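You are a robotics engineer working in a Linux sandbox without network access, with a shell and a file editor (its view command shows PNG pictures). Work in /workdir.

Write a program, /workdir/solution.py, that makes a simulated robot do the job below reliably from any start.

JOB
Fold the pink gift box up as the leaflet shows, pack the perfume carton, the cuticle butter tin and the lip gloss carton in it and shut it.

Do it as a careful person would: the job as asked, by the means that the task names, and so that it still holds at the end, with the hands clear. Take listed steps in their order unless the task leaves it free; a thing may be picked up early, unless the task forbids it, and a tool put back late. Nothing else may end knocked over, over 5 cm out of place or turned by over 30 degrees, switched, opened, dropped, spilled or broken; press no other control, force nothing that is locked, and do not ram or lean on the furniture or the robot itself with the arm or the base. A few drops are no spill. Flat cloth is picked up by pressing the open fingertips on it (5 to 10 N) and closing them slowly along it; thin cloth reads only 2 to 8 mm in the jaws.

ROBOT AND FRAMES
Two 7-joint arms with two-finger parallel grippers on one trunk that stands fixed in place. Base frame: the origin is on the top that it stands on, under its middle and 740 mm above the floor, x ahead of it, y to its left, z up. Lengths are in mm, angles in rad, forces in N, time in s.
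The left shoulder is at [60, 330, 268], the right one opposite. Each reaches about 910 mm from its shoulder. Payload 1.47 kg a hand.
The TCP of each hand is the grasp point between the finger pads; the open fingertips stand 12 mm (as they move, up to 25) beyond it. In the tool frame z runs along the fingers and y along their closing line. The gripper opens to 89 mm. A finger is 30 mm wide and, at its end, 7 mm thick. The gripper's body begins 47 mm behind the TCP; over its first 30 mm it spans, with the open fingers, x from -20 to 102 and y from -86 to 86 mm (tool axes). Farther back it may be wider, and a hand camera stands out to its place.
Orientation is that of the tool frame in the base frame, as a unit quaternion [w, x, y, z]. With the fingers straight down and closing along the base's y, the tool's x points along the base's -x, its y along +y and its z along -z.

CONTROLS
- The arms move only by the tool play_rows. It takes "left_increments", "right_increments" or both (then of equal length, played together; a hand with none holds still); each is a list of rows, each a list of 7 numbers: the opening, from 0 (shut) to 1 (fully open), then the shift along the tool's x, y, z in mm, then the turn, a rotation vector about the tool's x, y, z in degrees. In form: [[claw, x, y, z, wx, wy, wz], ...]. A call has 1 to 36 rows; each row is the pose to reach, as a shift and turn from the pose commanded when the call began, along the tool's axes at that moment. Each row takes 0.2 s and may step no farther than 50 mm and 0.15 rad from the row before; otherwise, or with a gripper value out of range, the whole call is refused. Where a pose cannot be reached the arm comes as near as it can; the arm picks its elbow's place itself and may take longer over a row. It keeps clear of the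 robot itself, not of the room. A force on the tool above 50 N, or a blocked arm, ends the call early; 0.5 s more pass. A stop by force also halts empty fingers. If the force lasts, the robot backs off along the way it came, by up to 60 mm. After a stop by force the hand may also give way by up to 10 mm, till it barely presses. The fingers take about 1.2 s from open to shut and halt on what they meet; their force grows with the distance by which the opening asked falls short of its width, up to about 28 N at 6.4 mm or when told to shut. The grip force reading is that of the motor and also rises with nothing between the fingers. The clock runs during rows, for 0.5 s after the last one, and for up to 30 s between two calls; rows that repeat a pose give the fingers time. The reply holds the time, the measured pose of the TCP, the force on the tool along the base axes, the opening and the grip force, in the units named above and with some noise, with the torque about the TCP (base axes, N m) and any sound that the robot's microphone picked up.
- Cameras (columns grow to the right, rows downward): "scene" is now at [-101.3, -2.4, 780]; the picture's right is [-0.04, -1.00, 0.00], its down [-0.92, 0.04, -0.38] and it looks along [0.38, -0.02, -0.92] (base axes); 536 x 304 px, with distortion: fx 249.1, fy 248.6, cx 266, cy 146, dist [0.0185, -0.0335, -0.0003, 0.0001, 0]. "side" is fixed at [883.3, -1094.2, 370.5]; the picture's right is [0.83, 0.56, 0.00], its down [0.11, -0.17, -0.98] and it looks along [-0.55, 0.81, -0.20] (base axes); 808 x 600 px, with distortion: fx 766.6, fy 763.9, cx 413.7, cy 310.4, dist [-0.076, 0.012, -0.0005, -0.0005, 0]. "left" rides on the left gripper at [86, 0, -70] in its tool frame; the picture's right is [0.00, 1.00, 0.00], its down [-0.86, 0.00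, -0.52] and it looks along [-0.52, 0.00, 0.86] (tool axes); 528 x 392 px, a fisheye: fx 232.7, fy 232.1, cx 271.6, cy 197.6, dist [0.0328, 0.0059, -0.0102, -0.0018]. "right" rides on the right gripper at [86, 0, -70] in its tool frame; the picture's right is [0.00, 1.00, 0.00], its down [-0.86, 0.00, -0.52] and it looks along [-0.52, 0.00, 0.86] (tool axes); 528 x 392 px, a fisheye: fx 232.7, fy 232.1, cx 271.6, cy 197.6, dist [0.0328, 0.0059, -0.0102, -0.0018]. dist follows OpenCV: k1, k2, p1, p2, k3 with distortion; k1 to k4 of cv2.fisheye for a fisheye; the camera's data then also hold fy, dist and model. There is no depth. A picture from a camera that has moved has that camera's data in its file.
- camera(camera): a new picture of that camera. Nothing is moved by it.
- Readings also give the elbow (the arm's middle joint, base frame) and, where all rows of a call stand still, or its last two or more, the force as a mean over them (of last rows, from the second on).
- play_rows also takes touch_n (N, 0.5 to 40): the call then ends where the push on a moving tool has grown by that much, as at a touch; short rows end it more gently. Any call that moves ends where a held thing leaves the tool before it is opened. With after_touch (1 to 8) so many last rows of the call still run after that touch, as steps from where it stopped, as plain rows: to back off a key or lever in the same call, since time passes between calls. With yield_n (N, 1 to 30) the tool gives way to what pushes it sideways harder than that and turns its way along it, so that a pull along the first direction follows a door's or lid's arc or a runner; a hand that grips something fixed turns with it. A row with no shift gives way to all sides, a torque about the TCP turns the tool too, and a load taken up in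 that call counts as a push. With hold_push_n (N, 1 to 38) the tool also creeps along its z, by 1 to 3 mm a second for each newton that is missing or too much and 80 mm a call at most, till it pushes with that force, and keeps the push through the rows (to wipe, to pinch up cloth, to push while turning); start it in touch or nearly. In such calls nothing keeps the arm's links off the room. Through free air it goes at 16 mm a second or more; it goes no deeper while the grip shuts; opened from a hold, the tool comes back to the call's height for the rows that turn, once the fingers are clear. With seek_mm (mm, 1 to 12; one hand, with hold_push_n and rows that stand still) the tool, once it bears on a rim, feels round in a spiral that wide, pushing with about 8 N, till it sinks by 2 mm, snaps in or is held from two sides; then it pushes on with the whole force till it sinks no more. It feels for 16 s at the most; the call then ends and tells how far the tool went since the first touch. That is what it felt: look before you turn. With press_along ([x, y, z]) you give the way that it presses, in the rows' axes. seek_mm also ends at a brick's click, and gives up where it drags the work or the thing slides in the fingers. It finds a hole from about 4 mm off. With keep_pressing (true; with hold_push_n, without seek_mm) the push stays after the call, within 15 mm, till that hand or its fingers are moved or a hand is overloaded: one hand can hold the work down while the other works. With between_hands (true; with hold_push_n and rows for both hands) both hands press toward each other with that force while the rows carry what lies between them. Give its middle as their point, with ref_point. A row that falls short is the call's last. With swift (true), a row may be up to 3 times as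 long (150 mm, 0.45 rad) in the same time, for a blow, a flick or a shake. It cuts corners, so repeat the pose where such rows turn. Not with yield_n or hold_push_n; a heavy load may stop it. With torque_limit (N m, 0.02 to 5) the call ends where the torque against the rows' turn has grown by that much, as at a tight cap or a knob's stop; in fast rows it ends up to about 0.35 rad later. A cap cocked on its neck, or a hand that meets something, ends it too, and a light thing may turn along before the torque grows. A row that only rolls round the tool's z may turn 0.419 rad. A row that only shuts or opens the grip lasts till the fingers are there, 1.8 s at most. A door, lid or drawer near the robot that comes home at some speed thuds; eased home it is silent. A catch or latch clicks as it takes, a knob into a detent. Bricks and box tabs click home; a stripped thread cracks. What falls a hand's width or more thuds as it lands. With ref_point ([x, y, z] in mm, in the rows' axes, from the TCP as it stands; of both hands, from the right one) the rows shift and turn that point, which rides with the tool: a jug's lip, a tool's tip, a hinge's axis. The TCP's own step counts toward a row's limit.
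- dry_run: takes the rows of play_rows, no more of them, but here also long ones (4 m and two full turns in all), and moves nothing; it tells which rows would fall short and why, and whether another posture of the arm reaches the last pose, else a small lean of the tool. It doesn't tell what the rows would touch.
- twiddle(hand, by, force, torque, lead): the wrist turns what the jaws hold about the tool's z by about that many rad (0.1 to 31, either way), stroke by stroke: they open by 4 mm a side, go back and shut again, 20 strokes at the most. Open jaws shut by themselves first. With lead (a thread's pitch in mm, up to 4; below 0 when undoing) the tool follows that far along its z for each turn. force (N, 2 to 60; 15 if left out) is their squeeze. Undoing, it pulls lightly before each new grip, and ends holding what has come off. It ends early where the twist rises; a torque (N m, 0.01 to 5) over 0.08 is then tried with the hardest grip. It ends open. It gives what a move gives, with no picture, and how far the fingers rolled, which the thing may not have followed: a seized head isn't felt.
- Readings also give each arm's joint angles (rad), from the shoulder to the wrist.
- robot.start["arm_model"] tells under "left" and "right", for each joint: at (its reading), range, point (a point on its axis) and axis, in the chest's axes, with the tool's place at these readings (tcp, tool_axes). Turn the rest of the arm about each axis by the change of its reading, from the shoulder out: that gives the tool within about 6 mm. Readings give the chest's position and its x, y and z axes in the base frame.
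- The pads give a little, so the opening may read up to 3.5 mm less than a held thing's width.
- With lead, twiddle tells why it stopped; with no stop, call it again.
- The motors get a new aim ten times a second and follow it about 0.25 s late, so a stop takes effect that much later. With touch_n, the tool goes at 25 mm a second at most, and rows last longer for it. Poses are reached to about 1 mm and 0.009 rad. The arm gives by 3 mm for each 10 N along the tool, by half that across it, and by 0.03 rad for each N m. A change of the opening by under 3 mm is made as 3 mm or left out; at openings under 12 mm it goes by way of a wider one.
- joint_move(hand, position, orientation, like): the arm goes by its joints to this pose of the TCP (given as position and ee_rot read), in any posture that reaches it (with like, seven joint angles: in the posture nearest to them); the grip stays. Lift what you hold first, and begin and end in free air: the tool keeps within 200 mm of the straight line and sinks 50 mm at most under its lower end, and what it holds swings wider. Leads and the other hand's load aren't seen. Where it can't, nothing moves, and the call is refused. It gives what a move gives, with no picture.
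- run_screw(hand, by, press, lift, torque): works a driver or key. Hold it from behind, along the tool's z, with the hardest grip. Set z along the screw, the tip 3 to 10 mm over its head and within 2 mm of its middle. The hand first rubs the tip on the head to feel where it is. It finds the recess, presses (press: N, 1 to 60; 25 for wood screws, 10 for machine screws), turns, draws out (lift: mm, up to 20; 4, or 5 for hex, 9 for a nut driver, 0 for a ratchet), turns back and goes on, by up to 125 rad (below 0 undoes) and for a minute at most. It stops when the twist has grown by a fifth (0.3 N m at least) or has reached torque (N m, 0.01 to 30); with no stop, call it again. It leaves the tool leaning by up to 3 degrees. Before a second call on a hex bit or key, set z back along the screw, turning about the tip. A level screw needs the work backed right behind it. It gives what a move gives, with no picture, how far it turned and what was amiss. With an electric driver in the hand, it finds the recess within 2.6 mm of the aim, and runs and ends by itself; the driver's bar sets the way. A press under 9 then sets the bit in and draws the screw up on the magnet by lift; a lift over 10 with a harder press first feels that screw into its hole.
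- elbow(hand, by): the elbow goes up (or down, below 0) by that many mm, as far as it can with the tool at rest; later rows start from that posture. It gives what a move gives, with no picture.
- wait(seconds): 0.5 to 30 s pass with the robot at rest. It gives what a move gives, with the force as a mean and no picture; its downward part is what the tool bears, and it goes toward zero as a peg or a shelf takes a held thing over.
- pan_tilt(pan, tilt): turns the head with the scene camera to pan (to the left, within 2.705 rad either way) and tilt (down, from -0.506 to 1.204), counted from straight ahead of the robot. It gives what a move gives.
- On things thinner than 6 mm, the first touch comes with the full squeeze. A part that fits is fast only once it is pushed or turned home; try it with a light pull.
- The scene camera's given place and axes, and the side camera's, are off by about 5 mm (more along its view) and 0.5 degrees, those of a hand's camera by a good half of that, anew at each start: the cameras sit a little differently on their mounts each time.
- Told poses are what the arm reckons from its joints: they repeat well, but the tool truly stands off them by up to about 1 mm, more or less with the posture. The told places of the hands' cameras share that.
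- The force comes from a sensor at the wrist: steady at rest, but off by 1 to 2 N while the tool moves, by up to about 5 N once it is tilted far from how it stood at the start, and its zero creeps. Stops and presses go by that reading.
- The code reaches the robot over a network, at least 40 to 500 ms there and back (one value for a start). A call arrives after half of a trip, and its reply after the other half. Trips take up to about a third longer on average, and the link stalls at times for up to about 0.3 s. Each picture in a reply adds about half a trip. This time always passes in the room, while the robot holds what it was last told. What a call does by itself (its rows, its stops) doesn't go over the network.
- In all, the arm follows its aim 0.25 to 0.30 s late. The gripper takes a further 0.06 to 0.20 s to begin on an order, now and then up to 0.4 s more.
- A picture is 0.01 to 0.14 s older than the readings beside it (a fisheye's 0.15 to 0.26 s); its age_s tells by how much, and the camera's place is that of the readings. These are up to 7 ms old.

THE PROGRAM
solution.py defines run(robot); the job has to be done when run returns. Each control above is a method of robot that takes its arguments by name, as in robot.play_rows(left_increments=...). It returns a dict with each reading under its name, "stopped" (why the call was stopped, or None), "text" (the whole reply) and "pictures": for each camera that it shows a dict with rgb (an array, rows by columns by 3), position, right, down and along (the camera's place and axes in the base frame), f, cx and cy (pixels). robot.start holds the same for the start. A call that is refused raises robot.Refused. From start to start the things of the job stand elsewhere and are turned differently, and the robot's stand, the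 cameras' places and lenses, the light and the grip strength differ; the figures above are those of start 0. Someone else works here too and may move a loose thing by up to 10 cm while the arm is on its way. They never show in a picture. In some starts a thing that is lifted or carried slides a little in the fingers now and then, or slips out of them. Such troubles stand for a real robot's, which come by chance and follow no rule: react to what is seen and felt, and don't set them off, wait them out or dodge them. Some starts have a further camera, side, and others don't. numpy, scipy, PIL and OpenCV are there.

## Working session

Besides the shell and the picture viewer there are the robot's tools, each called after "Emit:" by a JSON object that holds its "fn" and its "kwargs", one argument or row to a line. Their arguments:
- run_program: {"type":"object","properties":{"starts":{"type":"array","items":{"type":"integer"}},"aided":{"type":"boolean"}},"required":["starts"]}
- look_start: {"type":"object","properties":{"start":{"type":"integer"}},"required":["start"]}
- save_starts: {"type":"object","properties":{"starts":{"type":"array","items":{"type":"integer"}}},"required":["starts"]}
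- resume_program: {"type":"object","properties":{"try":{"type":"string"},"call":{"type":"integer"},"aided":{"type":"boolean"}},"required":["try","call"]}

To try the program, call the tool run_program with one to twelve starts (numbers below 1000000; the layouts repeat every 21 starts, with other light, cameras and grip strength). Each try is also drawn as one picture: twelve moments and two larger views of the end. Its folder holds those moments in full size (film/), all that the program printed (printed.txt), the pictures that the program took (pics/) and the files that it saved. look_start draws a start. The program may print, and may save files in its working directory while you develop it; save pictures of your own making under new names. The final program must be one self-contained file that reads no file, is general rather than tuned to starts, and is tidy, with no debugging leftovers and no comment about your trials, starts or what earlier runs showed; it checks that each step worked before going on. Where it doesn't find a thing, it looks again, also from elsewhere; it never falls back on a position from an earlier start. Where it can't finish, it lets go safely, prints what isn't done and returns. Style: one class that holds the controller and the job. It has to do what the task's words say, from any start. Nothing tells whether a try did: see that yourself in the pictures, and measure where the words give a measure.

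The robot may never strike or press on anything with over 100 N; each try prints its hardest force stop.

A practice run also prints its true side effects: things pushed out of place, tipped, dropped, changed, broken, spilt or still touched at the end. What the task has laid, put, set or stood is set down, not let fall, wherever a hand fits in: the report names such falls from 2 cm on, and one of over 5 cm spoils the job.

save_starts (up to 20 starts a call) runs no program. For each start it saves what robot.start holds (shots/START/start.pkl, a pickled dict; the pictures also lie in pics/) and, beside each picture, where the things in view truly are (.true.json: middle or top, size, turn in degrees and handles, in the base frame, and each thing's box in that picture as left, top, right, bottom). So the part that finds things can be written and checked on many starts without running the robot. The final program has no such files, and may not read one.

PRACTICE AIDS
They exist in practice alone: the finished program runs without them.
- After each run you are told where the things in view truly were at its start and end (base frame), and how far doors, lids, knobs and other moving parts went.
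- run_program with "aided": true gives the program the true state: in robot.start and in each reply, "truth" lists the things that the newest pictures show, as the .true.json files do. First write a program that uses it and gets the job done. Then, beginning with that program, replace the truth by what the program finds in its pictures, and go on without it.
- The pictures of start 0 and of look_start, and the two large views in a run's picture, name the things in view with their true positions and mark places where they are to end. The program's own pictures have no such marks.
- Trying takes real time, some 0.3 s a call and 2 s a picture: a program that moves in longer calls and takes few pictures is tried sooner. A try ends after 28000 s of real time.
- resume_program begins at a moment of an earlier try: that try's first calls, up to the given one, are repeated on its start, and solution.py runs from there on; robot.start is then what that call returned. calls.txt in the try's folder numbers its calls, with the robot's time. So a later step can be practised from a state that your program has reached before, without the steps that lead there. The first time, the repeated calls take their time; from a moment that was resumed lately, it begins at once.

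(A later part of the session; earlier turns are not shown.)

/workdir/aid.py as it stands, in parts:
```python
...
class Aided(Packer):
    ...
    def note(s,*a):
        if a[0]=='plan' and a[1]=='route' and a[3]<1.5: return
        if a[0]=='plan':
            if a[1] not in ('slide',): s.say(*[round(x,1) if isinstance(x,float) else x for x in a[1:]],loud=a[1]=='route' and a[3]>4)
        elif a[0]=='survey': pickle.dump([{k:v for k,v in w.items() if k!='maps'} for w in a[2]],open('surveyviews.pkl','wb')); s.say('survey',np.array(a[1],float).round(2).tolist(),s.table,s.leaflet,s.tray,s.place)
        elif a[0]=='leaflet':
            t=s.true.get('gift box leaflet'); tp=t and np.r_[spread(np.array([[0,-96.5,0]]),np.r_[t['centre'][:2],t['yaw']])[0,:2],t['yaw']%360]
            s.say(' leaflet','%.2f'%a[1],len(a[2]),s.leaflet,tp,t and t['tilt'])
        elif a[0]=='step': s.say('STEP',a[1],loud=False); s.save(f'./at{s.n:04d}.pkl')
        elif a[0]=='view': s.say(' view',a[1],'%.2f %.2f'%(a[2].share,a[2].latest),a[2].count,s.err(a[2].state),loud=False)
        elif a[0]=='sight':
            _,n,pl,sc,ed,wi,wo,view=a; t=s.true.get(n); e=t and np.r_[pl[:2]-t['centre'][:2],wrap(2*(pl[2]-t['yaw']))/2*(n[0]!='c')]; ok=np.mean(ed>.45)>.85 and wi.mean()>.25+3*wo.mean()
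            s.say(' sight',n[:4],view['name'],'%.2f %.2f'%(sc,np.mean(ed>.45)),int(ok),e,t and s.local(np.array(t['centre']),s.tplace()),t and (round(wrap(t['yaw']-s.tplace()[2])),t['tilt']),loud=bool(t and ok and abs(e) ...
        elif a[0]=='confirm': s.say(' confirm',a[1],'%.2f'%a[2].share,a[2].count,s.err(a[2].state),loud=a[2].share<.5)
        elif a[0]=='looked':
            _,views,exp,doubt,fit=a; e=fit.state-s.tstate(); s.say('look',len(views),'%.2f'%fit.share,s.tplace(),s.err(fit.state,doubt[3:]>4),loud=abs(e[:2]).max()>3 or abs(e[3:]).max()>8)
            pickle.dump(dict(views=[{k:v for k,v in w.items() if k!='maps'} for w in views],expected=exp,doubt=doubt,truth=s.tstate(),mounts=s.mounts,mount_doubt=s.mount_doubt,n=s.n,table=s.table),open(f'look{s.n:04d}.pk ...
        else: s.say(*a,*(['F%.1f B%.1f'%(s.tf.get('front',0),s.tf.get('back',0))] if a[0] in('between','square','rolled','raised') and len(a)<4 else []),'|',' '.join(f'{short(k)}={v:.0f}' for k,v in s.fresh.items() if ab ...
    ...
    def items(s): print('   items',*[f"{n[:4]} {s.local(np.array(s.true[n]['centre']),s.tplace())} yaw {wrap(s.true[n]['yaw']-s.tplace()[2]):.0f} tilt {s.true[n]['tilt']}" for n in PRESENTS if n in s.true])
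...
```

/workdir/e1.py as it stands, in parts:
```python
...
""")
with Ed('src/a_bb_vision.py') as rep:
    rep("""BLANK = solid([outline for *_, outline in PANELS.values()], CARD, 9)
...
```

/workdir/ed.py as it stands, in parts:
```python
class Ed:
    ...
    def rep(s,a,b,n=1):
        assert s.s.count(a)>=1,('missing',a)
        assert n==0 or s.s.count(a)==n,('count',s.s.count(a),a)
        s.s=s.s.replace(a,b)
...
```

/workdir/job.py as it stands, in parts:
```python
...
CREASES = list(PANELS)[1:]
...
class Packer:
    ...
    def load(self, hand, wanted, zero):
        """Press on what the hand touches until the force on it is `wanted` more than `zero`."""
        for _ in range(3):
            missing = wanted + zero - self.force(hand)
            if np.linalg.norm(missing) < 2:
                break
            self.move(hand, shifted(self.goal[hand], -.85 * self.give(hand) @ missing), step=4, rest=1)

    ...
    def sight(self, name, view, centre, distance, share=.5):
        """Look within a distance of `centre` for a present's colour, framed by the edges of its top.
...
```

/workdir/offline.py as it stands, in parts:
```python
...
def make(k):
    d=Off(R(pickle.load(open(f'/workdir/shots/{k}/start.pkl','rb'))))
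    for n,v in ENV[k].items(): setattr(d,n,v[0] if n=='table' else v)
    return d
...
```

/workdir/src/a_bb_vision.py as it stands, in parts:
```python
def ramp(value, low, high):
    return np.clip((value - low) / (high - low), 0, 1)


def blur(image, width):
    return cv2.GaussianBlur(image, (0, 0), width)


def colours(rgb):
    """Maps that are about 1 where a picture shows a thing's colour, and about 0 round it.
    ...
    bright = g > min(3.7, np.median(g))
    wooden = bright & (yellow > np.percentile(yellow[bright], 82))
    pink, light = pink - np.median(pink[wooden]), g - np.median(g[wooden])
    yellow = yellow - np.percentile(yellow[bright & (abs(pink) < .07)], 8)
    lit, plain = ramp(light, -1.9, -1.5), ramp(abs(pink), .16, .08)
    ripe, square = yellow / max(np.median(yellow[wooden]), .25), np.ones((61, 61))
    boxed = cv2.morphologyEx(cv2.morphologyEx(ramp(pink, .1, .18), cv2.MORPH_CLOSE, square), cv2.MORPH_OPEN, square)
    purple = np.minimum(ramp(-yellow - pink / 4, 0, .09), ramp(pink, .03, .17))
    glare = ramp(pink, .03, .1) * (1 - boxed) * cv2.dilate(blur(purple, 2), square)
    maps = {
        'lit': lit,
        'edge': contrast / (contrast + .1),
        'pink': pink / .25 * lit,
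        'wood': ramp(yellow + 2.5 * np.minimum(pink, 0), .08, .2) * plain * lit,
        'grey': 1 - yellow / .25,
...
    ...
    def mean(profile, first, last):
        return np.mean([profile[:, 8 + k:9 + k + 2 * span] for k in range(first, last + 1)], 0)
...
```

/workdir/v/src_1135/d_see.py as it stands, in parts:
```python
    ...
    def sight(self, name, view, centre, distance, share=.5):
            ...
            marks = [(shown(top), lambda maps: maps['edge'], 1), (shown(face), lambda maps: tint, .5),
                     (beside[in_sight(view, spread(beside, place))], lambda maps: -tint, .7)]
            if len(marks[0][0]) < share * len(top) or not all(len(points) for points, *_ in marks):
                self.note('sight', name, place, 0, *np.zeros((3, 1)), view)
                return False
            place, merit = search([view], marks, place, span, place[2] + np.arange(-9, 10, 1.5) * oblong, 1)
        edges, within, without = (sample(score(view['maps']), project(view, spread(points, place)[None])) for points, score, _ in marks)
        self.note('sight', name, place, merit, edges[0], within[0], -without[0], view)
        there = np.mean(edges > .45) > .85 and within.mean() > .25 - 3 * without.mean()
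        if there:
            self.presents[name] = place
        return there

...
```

View /workdir/v/a.png

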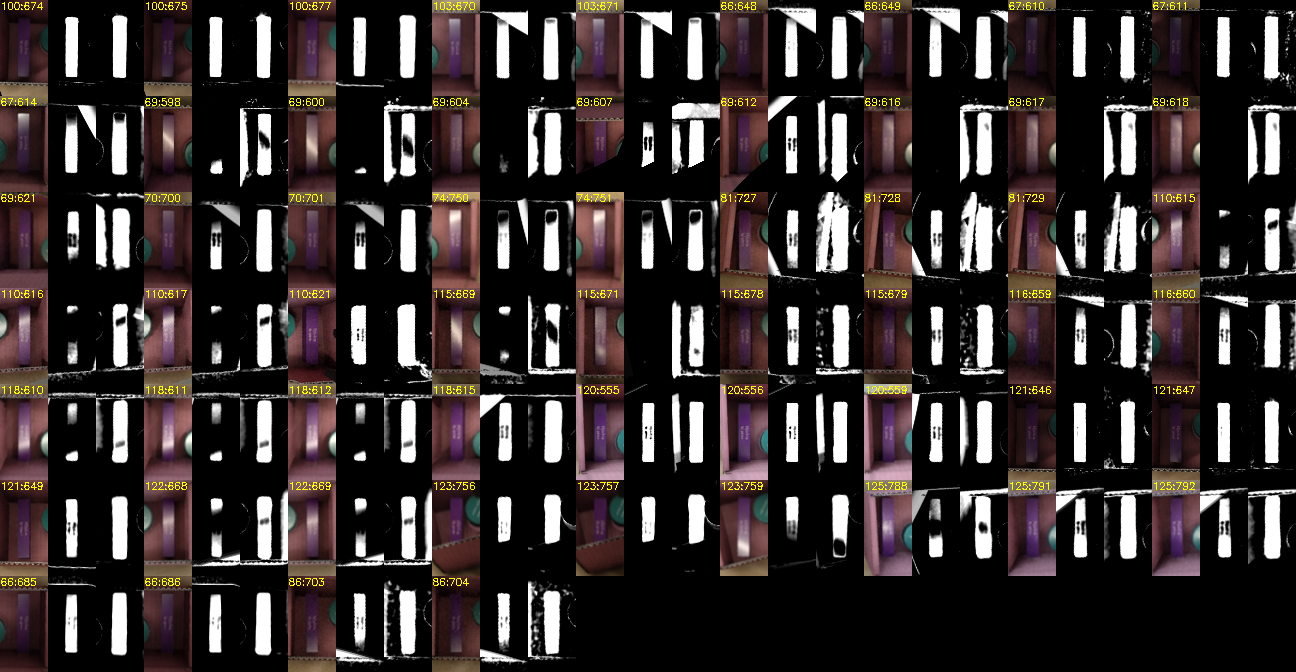

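```bash
cd /workdir; export OMP_NUM_THREADS=1; cat > /tmp/e4.py <<'E'
from ed import Ed
with Ed('src/a_bb_vision.py') as rep:
    rep('''    glare = ramp(pink, .03, .1) * (1 - boxed) * cv2.dilate(blur(purple, 2), square)
''','''    bluer = ramp(cv2.morphologyEx(blur(yellow, 1), cv2.MORPH_BLACKHAT, square[:35, :35]), .08, .18)
    glare = ramp(pink, .03, .1) * ((1 - boxed) * cv2.dilate(blur(purple, 2), square) + .45 * boxed * bluer * lit)
''')
E
python /tmp/e4.py; python build.py; python t17.py lip; cat > t19.py <<'E'
from offline import *
S=pickle.load(open('v/sightset.pkl','rb')); d=make(0); d.locked={1,-1}; out=[]
for s in S:
    v=dict(s['view']); v['maps']=colours(v['rgb']); d.place=s['box'][:3]; d.folds.update(zip(CREASES,s['box'][3:]))
    for name,t in s['true'].items():
      for where,c in (('box',d.place),('tray',s['tray']),('mid',(s['tray']+d.place)/2)):
        if np.linalg.norm((t-c)[:2])<170 or s['pick']: continue
        rec=[]; d.note=lambda *a: rec.append(a); d.presents={}
        ok=d.sight(name,v,c,70,.6); a=rec[-1]
        if a[3] and np.linalg.norm((a[2]-t)[:2])>40: out.append((np.mean(a[4]>.45),a[5].mean()-3*a[6].mean(),ok,name,where,s['run'],s['n']))
print(len(out))
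for o in sorted(out,key=lambda o:-min(o[0]-.85,(o[1]-.25)/2))[:12]: print('%.2f %.2f'%o[:2],*o[2:])
E
python t19.py
```

```text
BAD 086_start70 659 lip  out vis 1.00 e 15 0 dist 593 merit 1.13 edges 1.00 within 0.92 without 0.06
BAD 086_start70 678 lip  out vis 1.00 e 7 2 dist 523 merit 1.10 edges 1.00 within 0.98 without 0.12
BAD 086_start81 685 lip  out vis 1.00 e 6 1 dist 459 merit 1.23 edges 0.95 within 0.99 without 0.08
BAD 086_start81 707 lip  out vis 0.66 e 18 0 dist 320 merit 1.22 edges 1.00 within 0.88 without 0.00
BAD 87_start110 543 lip  out vis 0.64 e 11 0 dist 186 merit 1.25 edges 0.98 within 0.89 without 0.00
BAD 87_start116 623 lip  out vis 0.31 e 59 58 dist 424 merit 0.93 edges 0.86 within 0.69 without 0.14
BAD 87_start123 674 lip  out vis 1.00 e 9 1 dist 453 merit 1.14 edges 0.95 within 0.99 without 0.13
BAD 87_start123 739 lip  pick vis 0.81 e 10 0 dist 221 merit 1.17 edges 1.00 within 0.81 without 0.00
BAD 87_start125 707 lip  out vis 0.62 e 15 1 dist 182 merit 1.15 edges 0.98 within 0.88 without 0.00
miss 87_start125 724 lip  out vis 1.00 e 70 14 dist 502 merit 0.92 edges 0.93 within 0.91 without 0.36
BAD 087_start72 495 lip  out vis 0.52 e 19 0 dist 185 merit 1.06 edges 0.98 within 0.76 without 0.02
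lip  {'box good': 56, 'box hid': 5, 'out BAD': 9, 'out good': 35, 'out hid': 39, 'out miss': 1, 'pick BAD': 1, 'pick good': 20} err 1.4 5.1
15.94817304611206
295
0.87 0.31 True perfume carton tray runs/087_start72 536
0.87 0.31 True perfume carton mid runs/087_start72 536
0.81 0.37 False perfume carton tray runs/087_start125 707
0.77 0.08 False perfume carton mid runs/087_start125 788
0.78 0.06 False cuticle butter tin mid runs/086_start69 558
0.83 0.05 False lip gloss carton box runs/087_start86 678
0.83 0.02 False perfume carton tray runs/086_start69 612
0.77 0.01 False lip gloss carton box runs/087_start66 647
1.00 0.00 False lip gloss carton tray runs/087_start122 669
1.00 0.00 False lip gloss carton tray runs/087_start122 668
0.88 0.00 False cuticle butter tin tray runs/087_start86 681
0.84 0.00 False perfume carton mid runs/087_start72 521
```

```bash
cd /workdir; export OMP_NUM_THREADS=1; sed -i "s/there = np.mean(edges > .45) > .85/there = np.mean(edges > .45) > .92/" src/d_see.py; sed -i "s/np.mean(ed>.45)>.85/np.mean(ed>.45)>.92/" aid.py; python build.py; python t17.py | tail -16; sed -n '/^def colours/,/^def project/p' src/a_bb_vision.py;  awk -F'[# ]' '$2>=395 && $2<=470' runs/087_start125/full.txt | grep -v " view " | cut -c1-220
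```

```text
BAD 086_start70 659 lip  out vis 1.00 e 15 0 dist 593 merit 1.13 edges 0.98 within 0.93 without 0.06
BAD 086_start70 678 lip  out vis 1.00 e 6 3 dist 523 merit 1.07 edges 1.00 within 0.98 without 0.16
BAD 086_start81 707 lip  out vis 0.66 e 23 1 dist 320 merit 1.18 edges 0.94 within 0.86 without 0.00
BAD 87_start110 543 lip  out vis 0.64 e 11 0 dist 186 merit 1.25 edges 0.98 within 0.89 without 0.00
BAD 87_start123 674 lip  out vis 1.00 e 8 1 dist 453 merit 1.14 edges 0.95 within 1.00 without 0.12
BAD 87_start123 739 lip  pick vis 0.81 e 10 0 dist 221 merit 1.17 edges 1.00 within 0.81 without 0.00
BAD 87_start125 707 lip  out vis 0.62 e 11 0 dist 182 merit 1.18 edges 0.95 within 0.87 without 0.01
miss 87_start125 724 lip  out vis 1.00 e 70 14 dist 502 merit 0.92 edges 0.93 within 0.90 without 0.36
BAD 087_start72 495 lip  out vis 0.52 e 19 0 dist 185 merit 1.08 edges 0.98 within 0.74 without 0.03
perf {'box good': 93, 'box hid': 32, 'out good': 20, 'pick good': 20} err 1.2 4.2
cuti {'box good': 76, 'box hid': 13, 'out good': 28, 'out hid': 28, 'pick good': 19} err 1.5 5.8
lip  {'box good': 57, 'box hid': 4, 'out BAD': 7, 'out good': 36, 'out hid': 40, 'out miss': 1, 'pick BAD': 1, 'pick good': 20} err 1.5 5.5
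33.390899419784546
def colours(rgb):
    """Maps that are about 1 where a picture shows a thing's colour, and about 0 round it.

    Tints are measured from those of the wood and of the grey things in the same picture, whatever the light.
    """
    r, g, b = channels = np.moveaxis(np.log(blur(rgb.astype(np.float32), .7) + 4), -1, 0)
    contrast = np.sqrt(np.square(np.gradient(channels, axis=(1, 2))).sum((0, 1)))
    pink, yellow = .92 * r - 1.3 * g + .38 * b, .38 * r + .54 * g - .92 * b
    bright = g > min(3.7, np.median(g))
    wooden = bright & (yellow > np.percentile(yellow[bright], 82))
    pink, light = pink - np.median(pink[wooden]), g - np.median(g[wooden])
    yellow = yellow - np.percentile(yellow[bright & (abs(pink) < .07)], 8)
    lit, plain = ramp(light, -1.9, -1.5), ramp(abs(pink), .16, .08)
    ripe, square = yellow / max(np.median(yellow[wooden]), .25), np.ones((61, 61))
    boxed = cv2.morphologyEx(cv2.morphologyEx(ramp(pink, .1, .18), cv2.MORPH_CLOSE, square), cv2.MORPH_OPEN, square)
    purple = np.minimum(ramp(-yellow - pink / 4, 0, .09), ramp(pink, .03, .17))
    bluer = ramp(cv2.morphologyEx(blur(yellow, 1), cv2.MORPH_BLACKHAT, square[:35, :35]), .08, .18)
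    glare = ramp(pink, .03, .1) * ((1 - boxed) * cv2.dilate(blur(purple, 2), square) + .45 * boxed * bluer * lit)
    maps = {
        'lit': lit,
        'edge': contrast / (contrast + .1),
        'pink': pink / .25 * lit,
        'wood': ramp(yellow + 2.5 * np.minimum(pink, 0), .08, .2) * plain * lit,
        'grey': 1 - yellow / .25,
        'table': np.maximum(np.clip(ripe, 0, 1) * plain, ramp(pink, .1, .18)) * lit,
        'perfume carton': ramp(light + .5 * boxed, -.4, .15) * ramp(yellow, 0, .07) * np.maximum(ramp(ripe, .8, .6), boxed) * plain,
        'cuticle butter tin': ramp(-pink + .07 * boxed, .1, .3),
        'lip gloss carton': np.maximum(purple, glare),
    }
    return {name: image.astype(np.float32) for name, image in maps.items()}


def project(view, points):
#399 [1274/85] square left [ 1.3 -0.5  0.   2.3  0.4  1.2  1.5] [1.168, -0.407, 0.239, 2.363, 0.096, 1.176, 1.702] | be-=82 back=73 front=82 | l[-0.  0.  0.] r[ 0. -0. -0.] [200. -41. 150.]
#411 [1307/89] square left [ 0.4 -1.   0.   2.9  0.   1.1  0.4] [0.71, -0.89, -0.265, 2.92, 0.246, 1.089, 0.22] |  | l[0. 0. 0.] r[-0. -0. -0.] [200. -41. 150.]
#412 [1310/90] look 4 0.80 [200. -41. 150.] err u-1.3 v-1.2 y-0.0 back=73+1 tuck=25-5 fe+=82+3 fe-=81+4 be-=82+2 w-=0-2
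#412 [1310/90] STEP bend a side flap
#412 [1310/90] 253.2 right [201.7 -40.7 150. ] None
#412 [1311/92] carry 1.6 [240. 180.  90.]
#416 [1321/92]  confirm left 0.80 56 err u-1.6 v-2.0 y-0.1 tuck=25-5 fe+=82+3 fe-=81+4
#425 [1347/93] look 1 0.93 [240. 181.  90.] err u-1.1 v-0.6 y+0.5 tuck=25-5 fe+=82+3 fe-=81+4
#425 [1347/93] 0.8 right [240.6 179.9  90.5] None
#427 [1352/93] square left [ 0.3 -0.7  0.   2.9  0.4  1.   1.6] [0.18, -0.709, 0.14, 2.927, 0.227, 0.911, 1.724] | back=71 | l[-0. -0.  0.] r[ 0. -0. -0.] [240. 181.  90.]
#428 [1353/93]  confirm left 0.83 56 err u-0.1 v-0.9 y+0.4 tuck=25-5 fe+=82+3 fe-=81+4
#433 [1369/93] square right [ 1.  -0.2  0.   2.7  0.2  0.6  2.3] [0.853, -0.19, 0.086, 2.74, 0.031, 0.592, 2.475] | front=90 | l[-0. -0.  0.] r[ 0. -0. -0.] [240. 182.  90.]
#436 [1375/93]   ! stopped in row 6 (right hand): the force on the tool passed its limit at 50 N (the readings are from after the stop); the commanded pose is now the me
#436 [1375/93]* PRINT Trying again to bend a side flap: stopped in row 6 (right hand): the force on the tool passed its limit at 50 N (the readings are from after the stop); the commanded pose is now the measured one
#442 [1388/94] square right [ 1.  -0.2  0.   2.3  0.   0.8 -2.5] [1.058, -0.147, -0.079, 2.306, 0.115, 0.838, -2.578] | front=82 | l[-1. -1. -0.] r[ 0. -1. -0.] [240. 182.  90.]
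#449 [1401/96] look 3 0.93 [240. 182.  90.] err u-1.1 v-1.7 y+0.4 tuck=25-5 fe+=82+3 fe-=81+4 i-=-0-0
#449 [1401/96] STEP bend a side flap
#449 [1401/96] 3.7 right [241.7 180.9  90.4] None
#449 [1404/98] carry 3.4 [240. 160.  90.]
#452 [1411/98]  confirm left 0.84 57 err u-0.0 v-1.1 y+0.3 tuck=25-5 fe+=82+3 fe-=81+4
#458 [1434/98] square right [ 1.  -0.2  0.   2.7  0.2  0.6  2.4] [0.792, -0.187, 0.145, 2.737, 0.051, 0.588, 2.457] | front=90 | l[-0. -1.  0.] r[ 1. -0. -0.] [242. 182.  91.]
```

```bash
cd /workdir; cat build.py; wc src/*.py; cat solution.py; cat aid.py | head -120
```

```text
import glob
open('/workdir/job.py','w').write(''.join(open(f).read() for f in sorted(glob.glob('/workdir/src/*.py'))).rstrip()+'\n')
   235   1564   9959 src/a_base.py
   201   1474  10371 src/a_bb_vision.py
    27    290   1880 src/a_c_class.py
   154    839   7806 src/b_move.py
   333   2725  22013 src/c_plan.py
   333   2466  21306 src/d_see.py
   712   4825  41187 src/e_job.py
  1995  14183 114522 total
import sys; sys.path.insert(0,'/workdir')
from aid import *
@main(Aided)
def run(d):
    whole(d)
import sys,pickle,time,traceback; sys.path.insert(0,'/workdir')
from job import *
import job
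np.set_printoptions(precision=1,suppress=True,linewidth=220)
NAMES={'front wall':'front','back wall':'back','lid':'lid','tuck flap':'tuck'}
for sn,s in (('right',1),('left',-1)):
    for a,b in (('front ear','front ear'),('back ear','back ear'),('outer wall','outer'),('wall top','top'),('inner wall','inner'),('lid wing','wing')): NAMES[sn+' '+a]=(b,s)
def short(k): return k if isinstance(k,str) else ''.join(w[0] for w in k[0].split())+'+-'[k[1]<0]
ENV={9:(((21,71,46.7),(1220,800)),(-74,60,41)),2:(((333,-170,-90),(1220,800)),(395.7,-145.3,-94))}
class Aided(Packer):
    """practice wrapper: logs the truth"""
    quiet=False
    def __init__(s,robot):
        s.t0=time.time(); s.full=open('full.txt','w'); pics=robot.start.setdefault('pictures',{})
        for h in HANDS:
            if h not in pics: pics[h]=pickle.load(open('/workdir/shots/0/start.pkl','rb'))['pictures'][h]
        super().__init__(robot); s.true={}; s.tf={}; s.fresh={}; s.log=[]; s.n=0; s.take(robot.start); s.sounds=[]; s.shown={}
    def take(s,rep):
        tr=rep.get('truth') or []
        if isinstance(tr,dict): tr=tr.get('things',[])
        s.fresh={}
        for t in tr:
            n=t['name'].replace('pink gift box ',''); s.true[n]=t
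            if n in NAMES: s.tf[NAMES[n]]=s.fresh[NAMES[n]]=t['now']
    def call(s,control,**a):
        s.n+=1; rep=super().call(control,**a); s.take(rep)
        s.log.append({k:v for k,v in rep.items() if k not in('pictures','truth','arm_model')})
        for l in rep['text'].split('\n'):
            if not l.startswith(('t:','left_','right_','chest','head','left joints allow','right joints allow','stops so far')) and 'as much as was asked' not in l and l.strip() and control!='camera' and l!='stopped: None': 'hardest' in l or s.say('  !',l[:150],loud='held thing' not in l and 'hardest' not in l and 'stopped in' not in l)
        return rep
    def tplace(s):
        b=s.true['pink gift box']; return np.array([*b['centre'][:2],b['yaw']],float)
    def tstate(s): return np.r_[s.tplace(),[s.tf.get(n,0) for n in CREASES]]
    def err(s,x,names=None):
        e=x-s.tstate(); b=s.local(np.r_[x[:2],0],s.tplace())
        return f'err u{b[0]:+.1f} v{b[1]:+.1f} y{wrap(e[2]):+.1f} '+' '.join(f'{short(n)}={t:.0f}{d:+.0f}' for k,(n,t,d) in enumerate(zip(CREASES,s.tstate()[3:],e[3:])) if abs(d)>2.5 or (names is not None and names[k]))
    def note(s,*a):
        if a[0]=='plan' and a[1]=='route' and a[3]<1.5: return
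        if a[0]=='plan':
            if a[1] not in ('slide',): s.say(*[round(x,1) if isinstance(x,float) else x for x in a[1:]],loud=a[1]=='route' and a[3]>4)
        elif a[0]=='survey': pickle.dump([{k:v for k,v in w.items() if k!='maps'} for w in a[2]],open('surveyviews.pkl','wb')); s.say('survey',np.array(a[1],float).round(2).tolist(),s.table,s.leaflet,s.tray,s.place)
        elif a[0]=='leaflet':
            t=s.true.get('gift box leaflet'); tp=t and np.r_[spread(np.array([[0,-96.5,0]]),np.r_[t['centre'][:2],t['yaw']])[0,:2],t['yaw']%360]
            s.say(' leaflet','%.2f'%a[1],len(a[2]),s.leaflet,tp,t and t['tilt'])
        elif a[0]=='step': s.say('STEP',a[1],loud=False); s.save(f'./at{s.n:04d}.pkl')
        elif a[0]=='view': s.say(' view',a[1],'%.2f %.2f'%(a[2].share,a[2].latest),a[2].count,s.err(a[2].state),loud=False)
        elif a[0]=='sight':
            _,n,pl,sc,ed,wi,wo,view=a; t=s.true.get(n); e=t and np.r_[pl[:2]-t['centre'][:2],wrap(2*(pl[2]-t['yaw']))/2*(n[0]!='c')]; ok=np.mean(ed>.45)>.92 and wi.mean()>.25+3*wo.mean()
            s.say(' sight',n[:4],view['name'],'%.2f %.2f'%(sc,np.mean(ed>.45)),int(ok),e,t and s.local(np.array(t['centre']),s.tplace()),t and (round(wrap(t['yaw']-s.tplace()[2])),t['tilt']),loud=bool(t and ok and abs(e).max()>5))
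        elif a[0]=='confirm': s.say(' confirm',a[1],'%.2f'%a[2].share,a[2].count,s.err(a[2].state),loud=a[2].share<.5)
        elif a[0]=='looked':
            _,views,exp,doubt,fit=a; e=fit.state-s.tstate(); s.say('look',len(views),'%.2f'%fit.share,s.tplace(),s.err(fit.state,doubt[3:]>4),loud=abs(e[:2]).max()>3 or abs(e[3:]).max()>8)
            pickle.dump(dict(views=[{k:v for k,v in w.items() if k!='maps'} for w in views],expected=exp,doubt=doubt,truth=s.tstate(),mounts=s.mounts,mount_doubt=s.mount_doubt,n=s.n,table=s.table),open(f'look{s.n:04d}.pkl','wb'))
        else: s.say(*a,*(['F%.1f B%.1f'%(s.tf.get('front',0),s.tf.get('back',0))] if a[0] in('between','square','rolled','raised') and len(a)<4 else []),'|',' '.join(f'{short(k)}={v:.0f}' for k,v in s.fresh.items() if abs(v-s.shown.get(k,0))>.8),'|',*[f'{h[0]}{np.round(s.local(s.force(h)+[*s.place[:2],0],s.place))}' for h in HANDS],s.tplace(),loud=False); s.shown.update({k:v for k,v in s.fresh.items() if abs(v-s.shown.get(k,0))>.8})
    def say(s,*a,loud=True):
        print(f'#{s.n} [{time.time()-s.t0:.0f}/{time.process_time():.0f}]'+'*'*bool(loud),*a,file=s.full,flush=True)
        if not s.quiet or loud and s.quiet!=2: print(f'#{s.n}',*a)
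    KEEP=('way_home','reserved','place','folds','table','leaflet','tray','goal','true','tf','n','mounts','mount_doubt','lenses','doubts','presents','hints','packing_sides','packed','busy','locked','creased','clicks','caution','picked')
    def save(s,name): pickle.dump({k:getattr(s,k) for k in s.KEEP if hasattr(s,k)},open(name if '/' in name else f'/workdir/v/{name}.pkl','wb'))
    def restore(s,name):
        for k,v in pickle.load(open(name if '/' in name else f'/workdir/v/{name}.pkl','rb')).items(): setattr(s,k,v[0] if k=='table' and isinstance(v,tuple) else v)
    def items(s): print('   items',*[f"{n[:4]} {s.local(np.array(s.true[n]['centre']),s.tplace())} yaw {wrap(s.true[n]['yaw']-s.tplace()[2]):.0f} tilt {s.true[n]['tilt']}" for n in PRESENTS if n in s.true])
def main(cls):
    def deco(f):
        def run(robot):
            d=cls(robot)
            try: f(d)
            except (Blocked,Failed) as e: print('BLOCKED',d.n,e,[np.round(d.reading[h+'_joint angles'],2).tolist() for h in HANDS]); print(''.join(traceback.format_exc().split('\n')[3:12:2])[:600])
            pickle.dump(d.log,open('log.pkl','wb'))
        return run
    return deco
def regoal(d):
    d.goal={h:d.measured(h)._replace(o=d.measured(h).o) for h in HANDS}

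def whole(d):
    """the whole job; the program's own prints go to the log"""
    import builtins
    d.quiet=2; job.print=lambda *a: d.say('PRINT',*a)
    try: d.work()
    except Exception: d.say('CRASH',traceback.format_exc()[-700:].replace('\n',' | ')); builtins.print('CRASH')
    d.save(f'./at{d.n:04d}.pkl')
```

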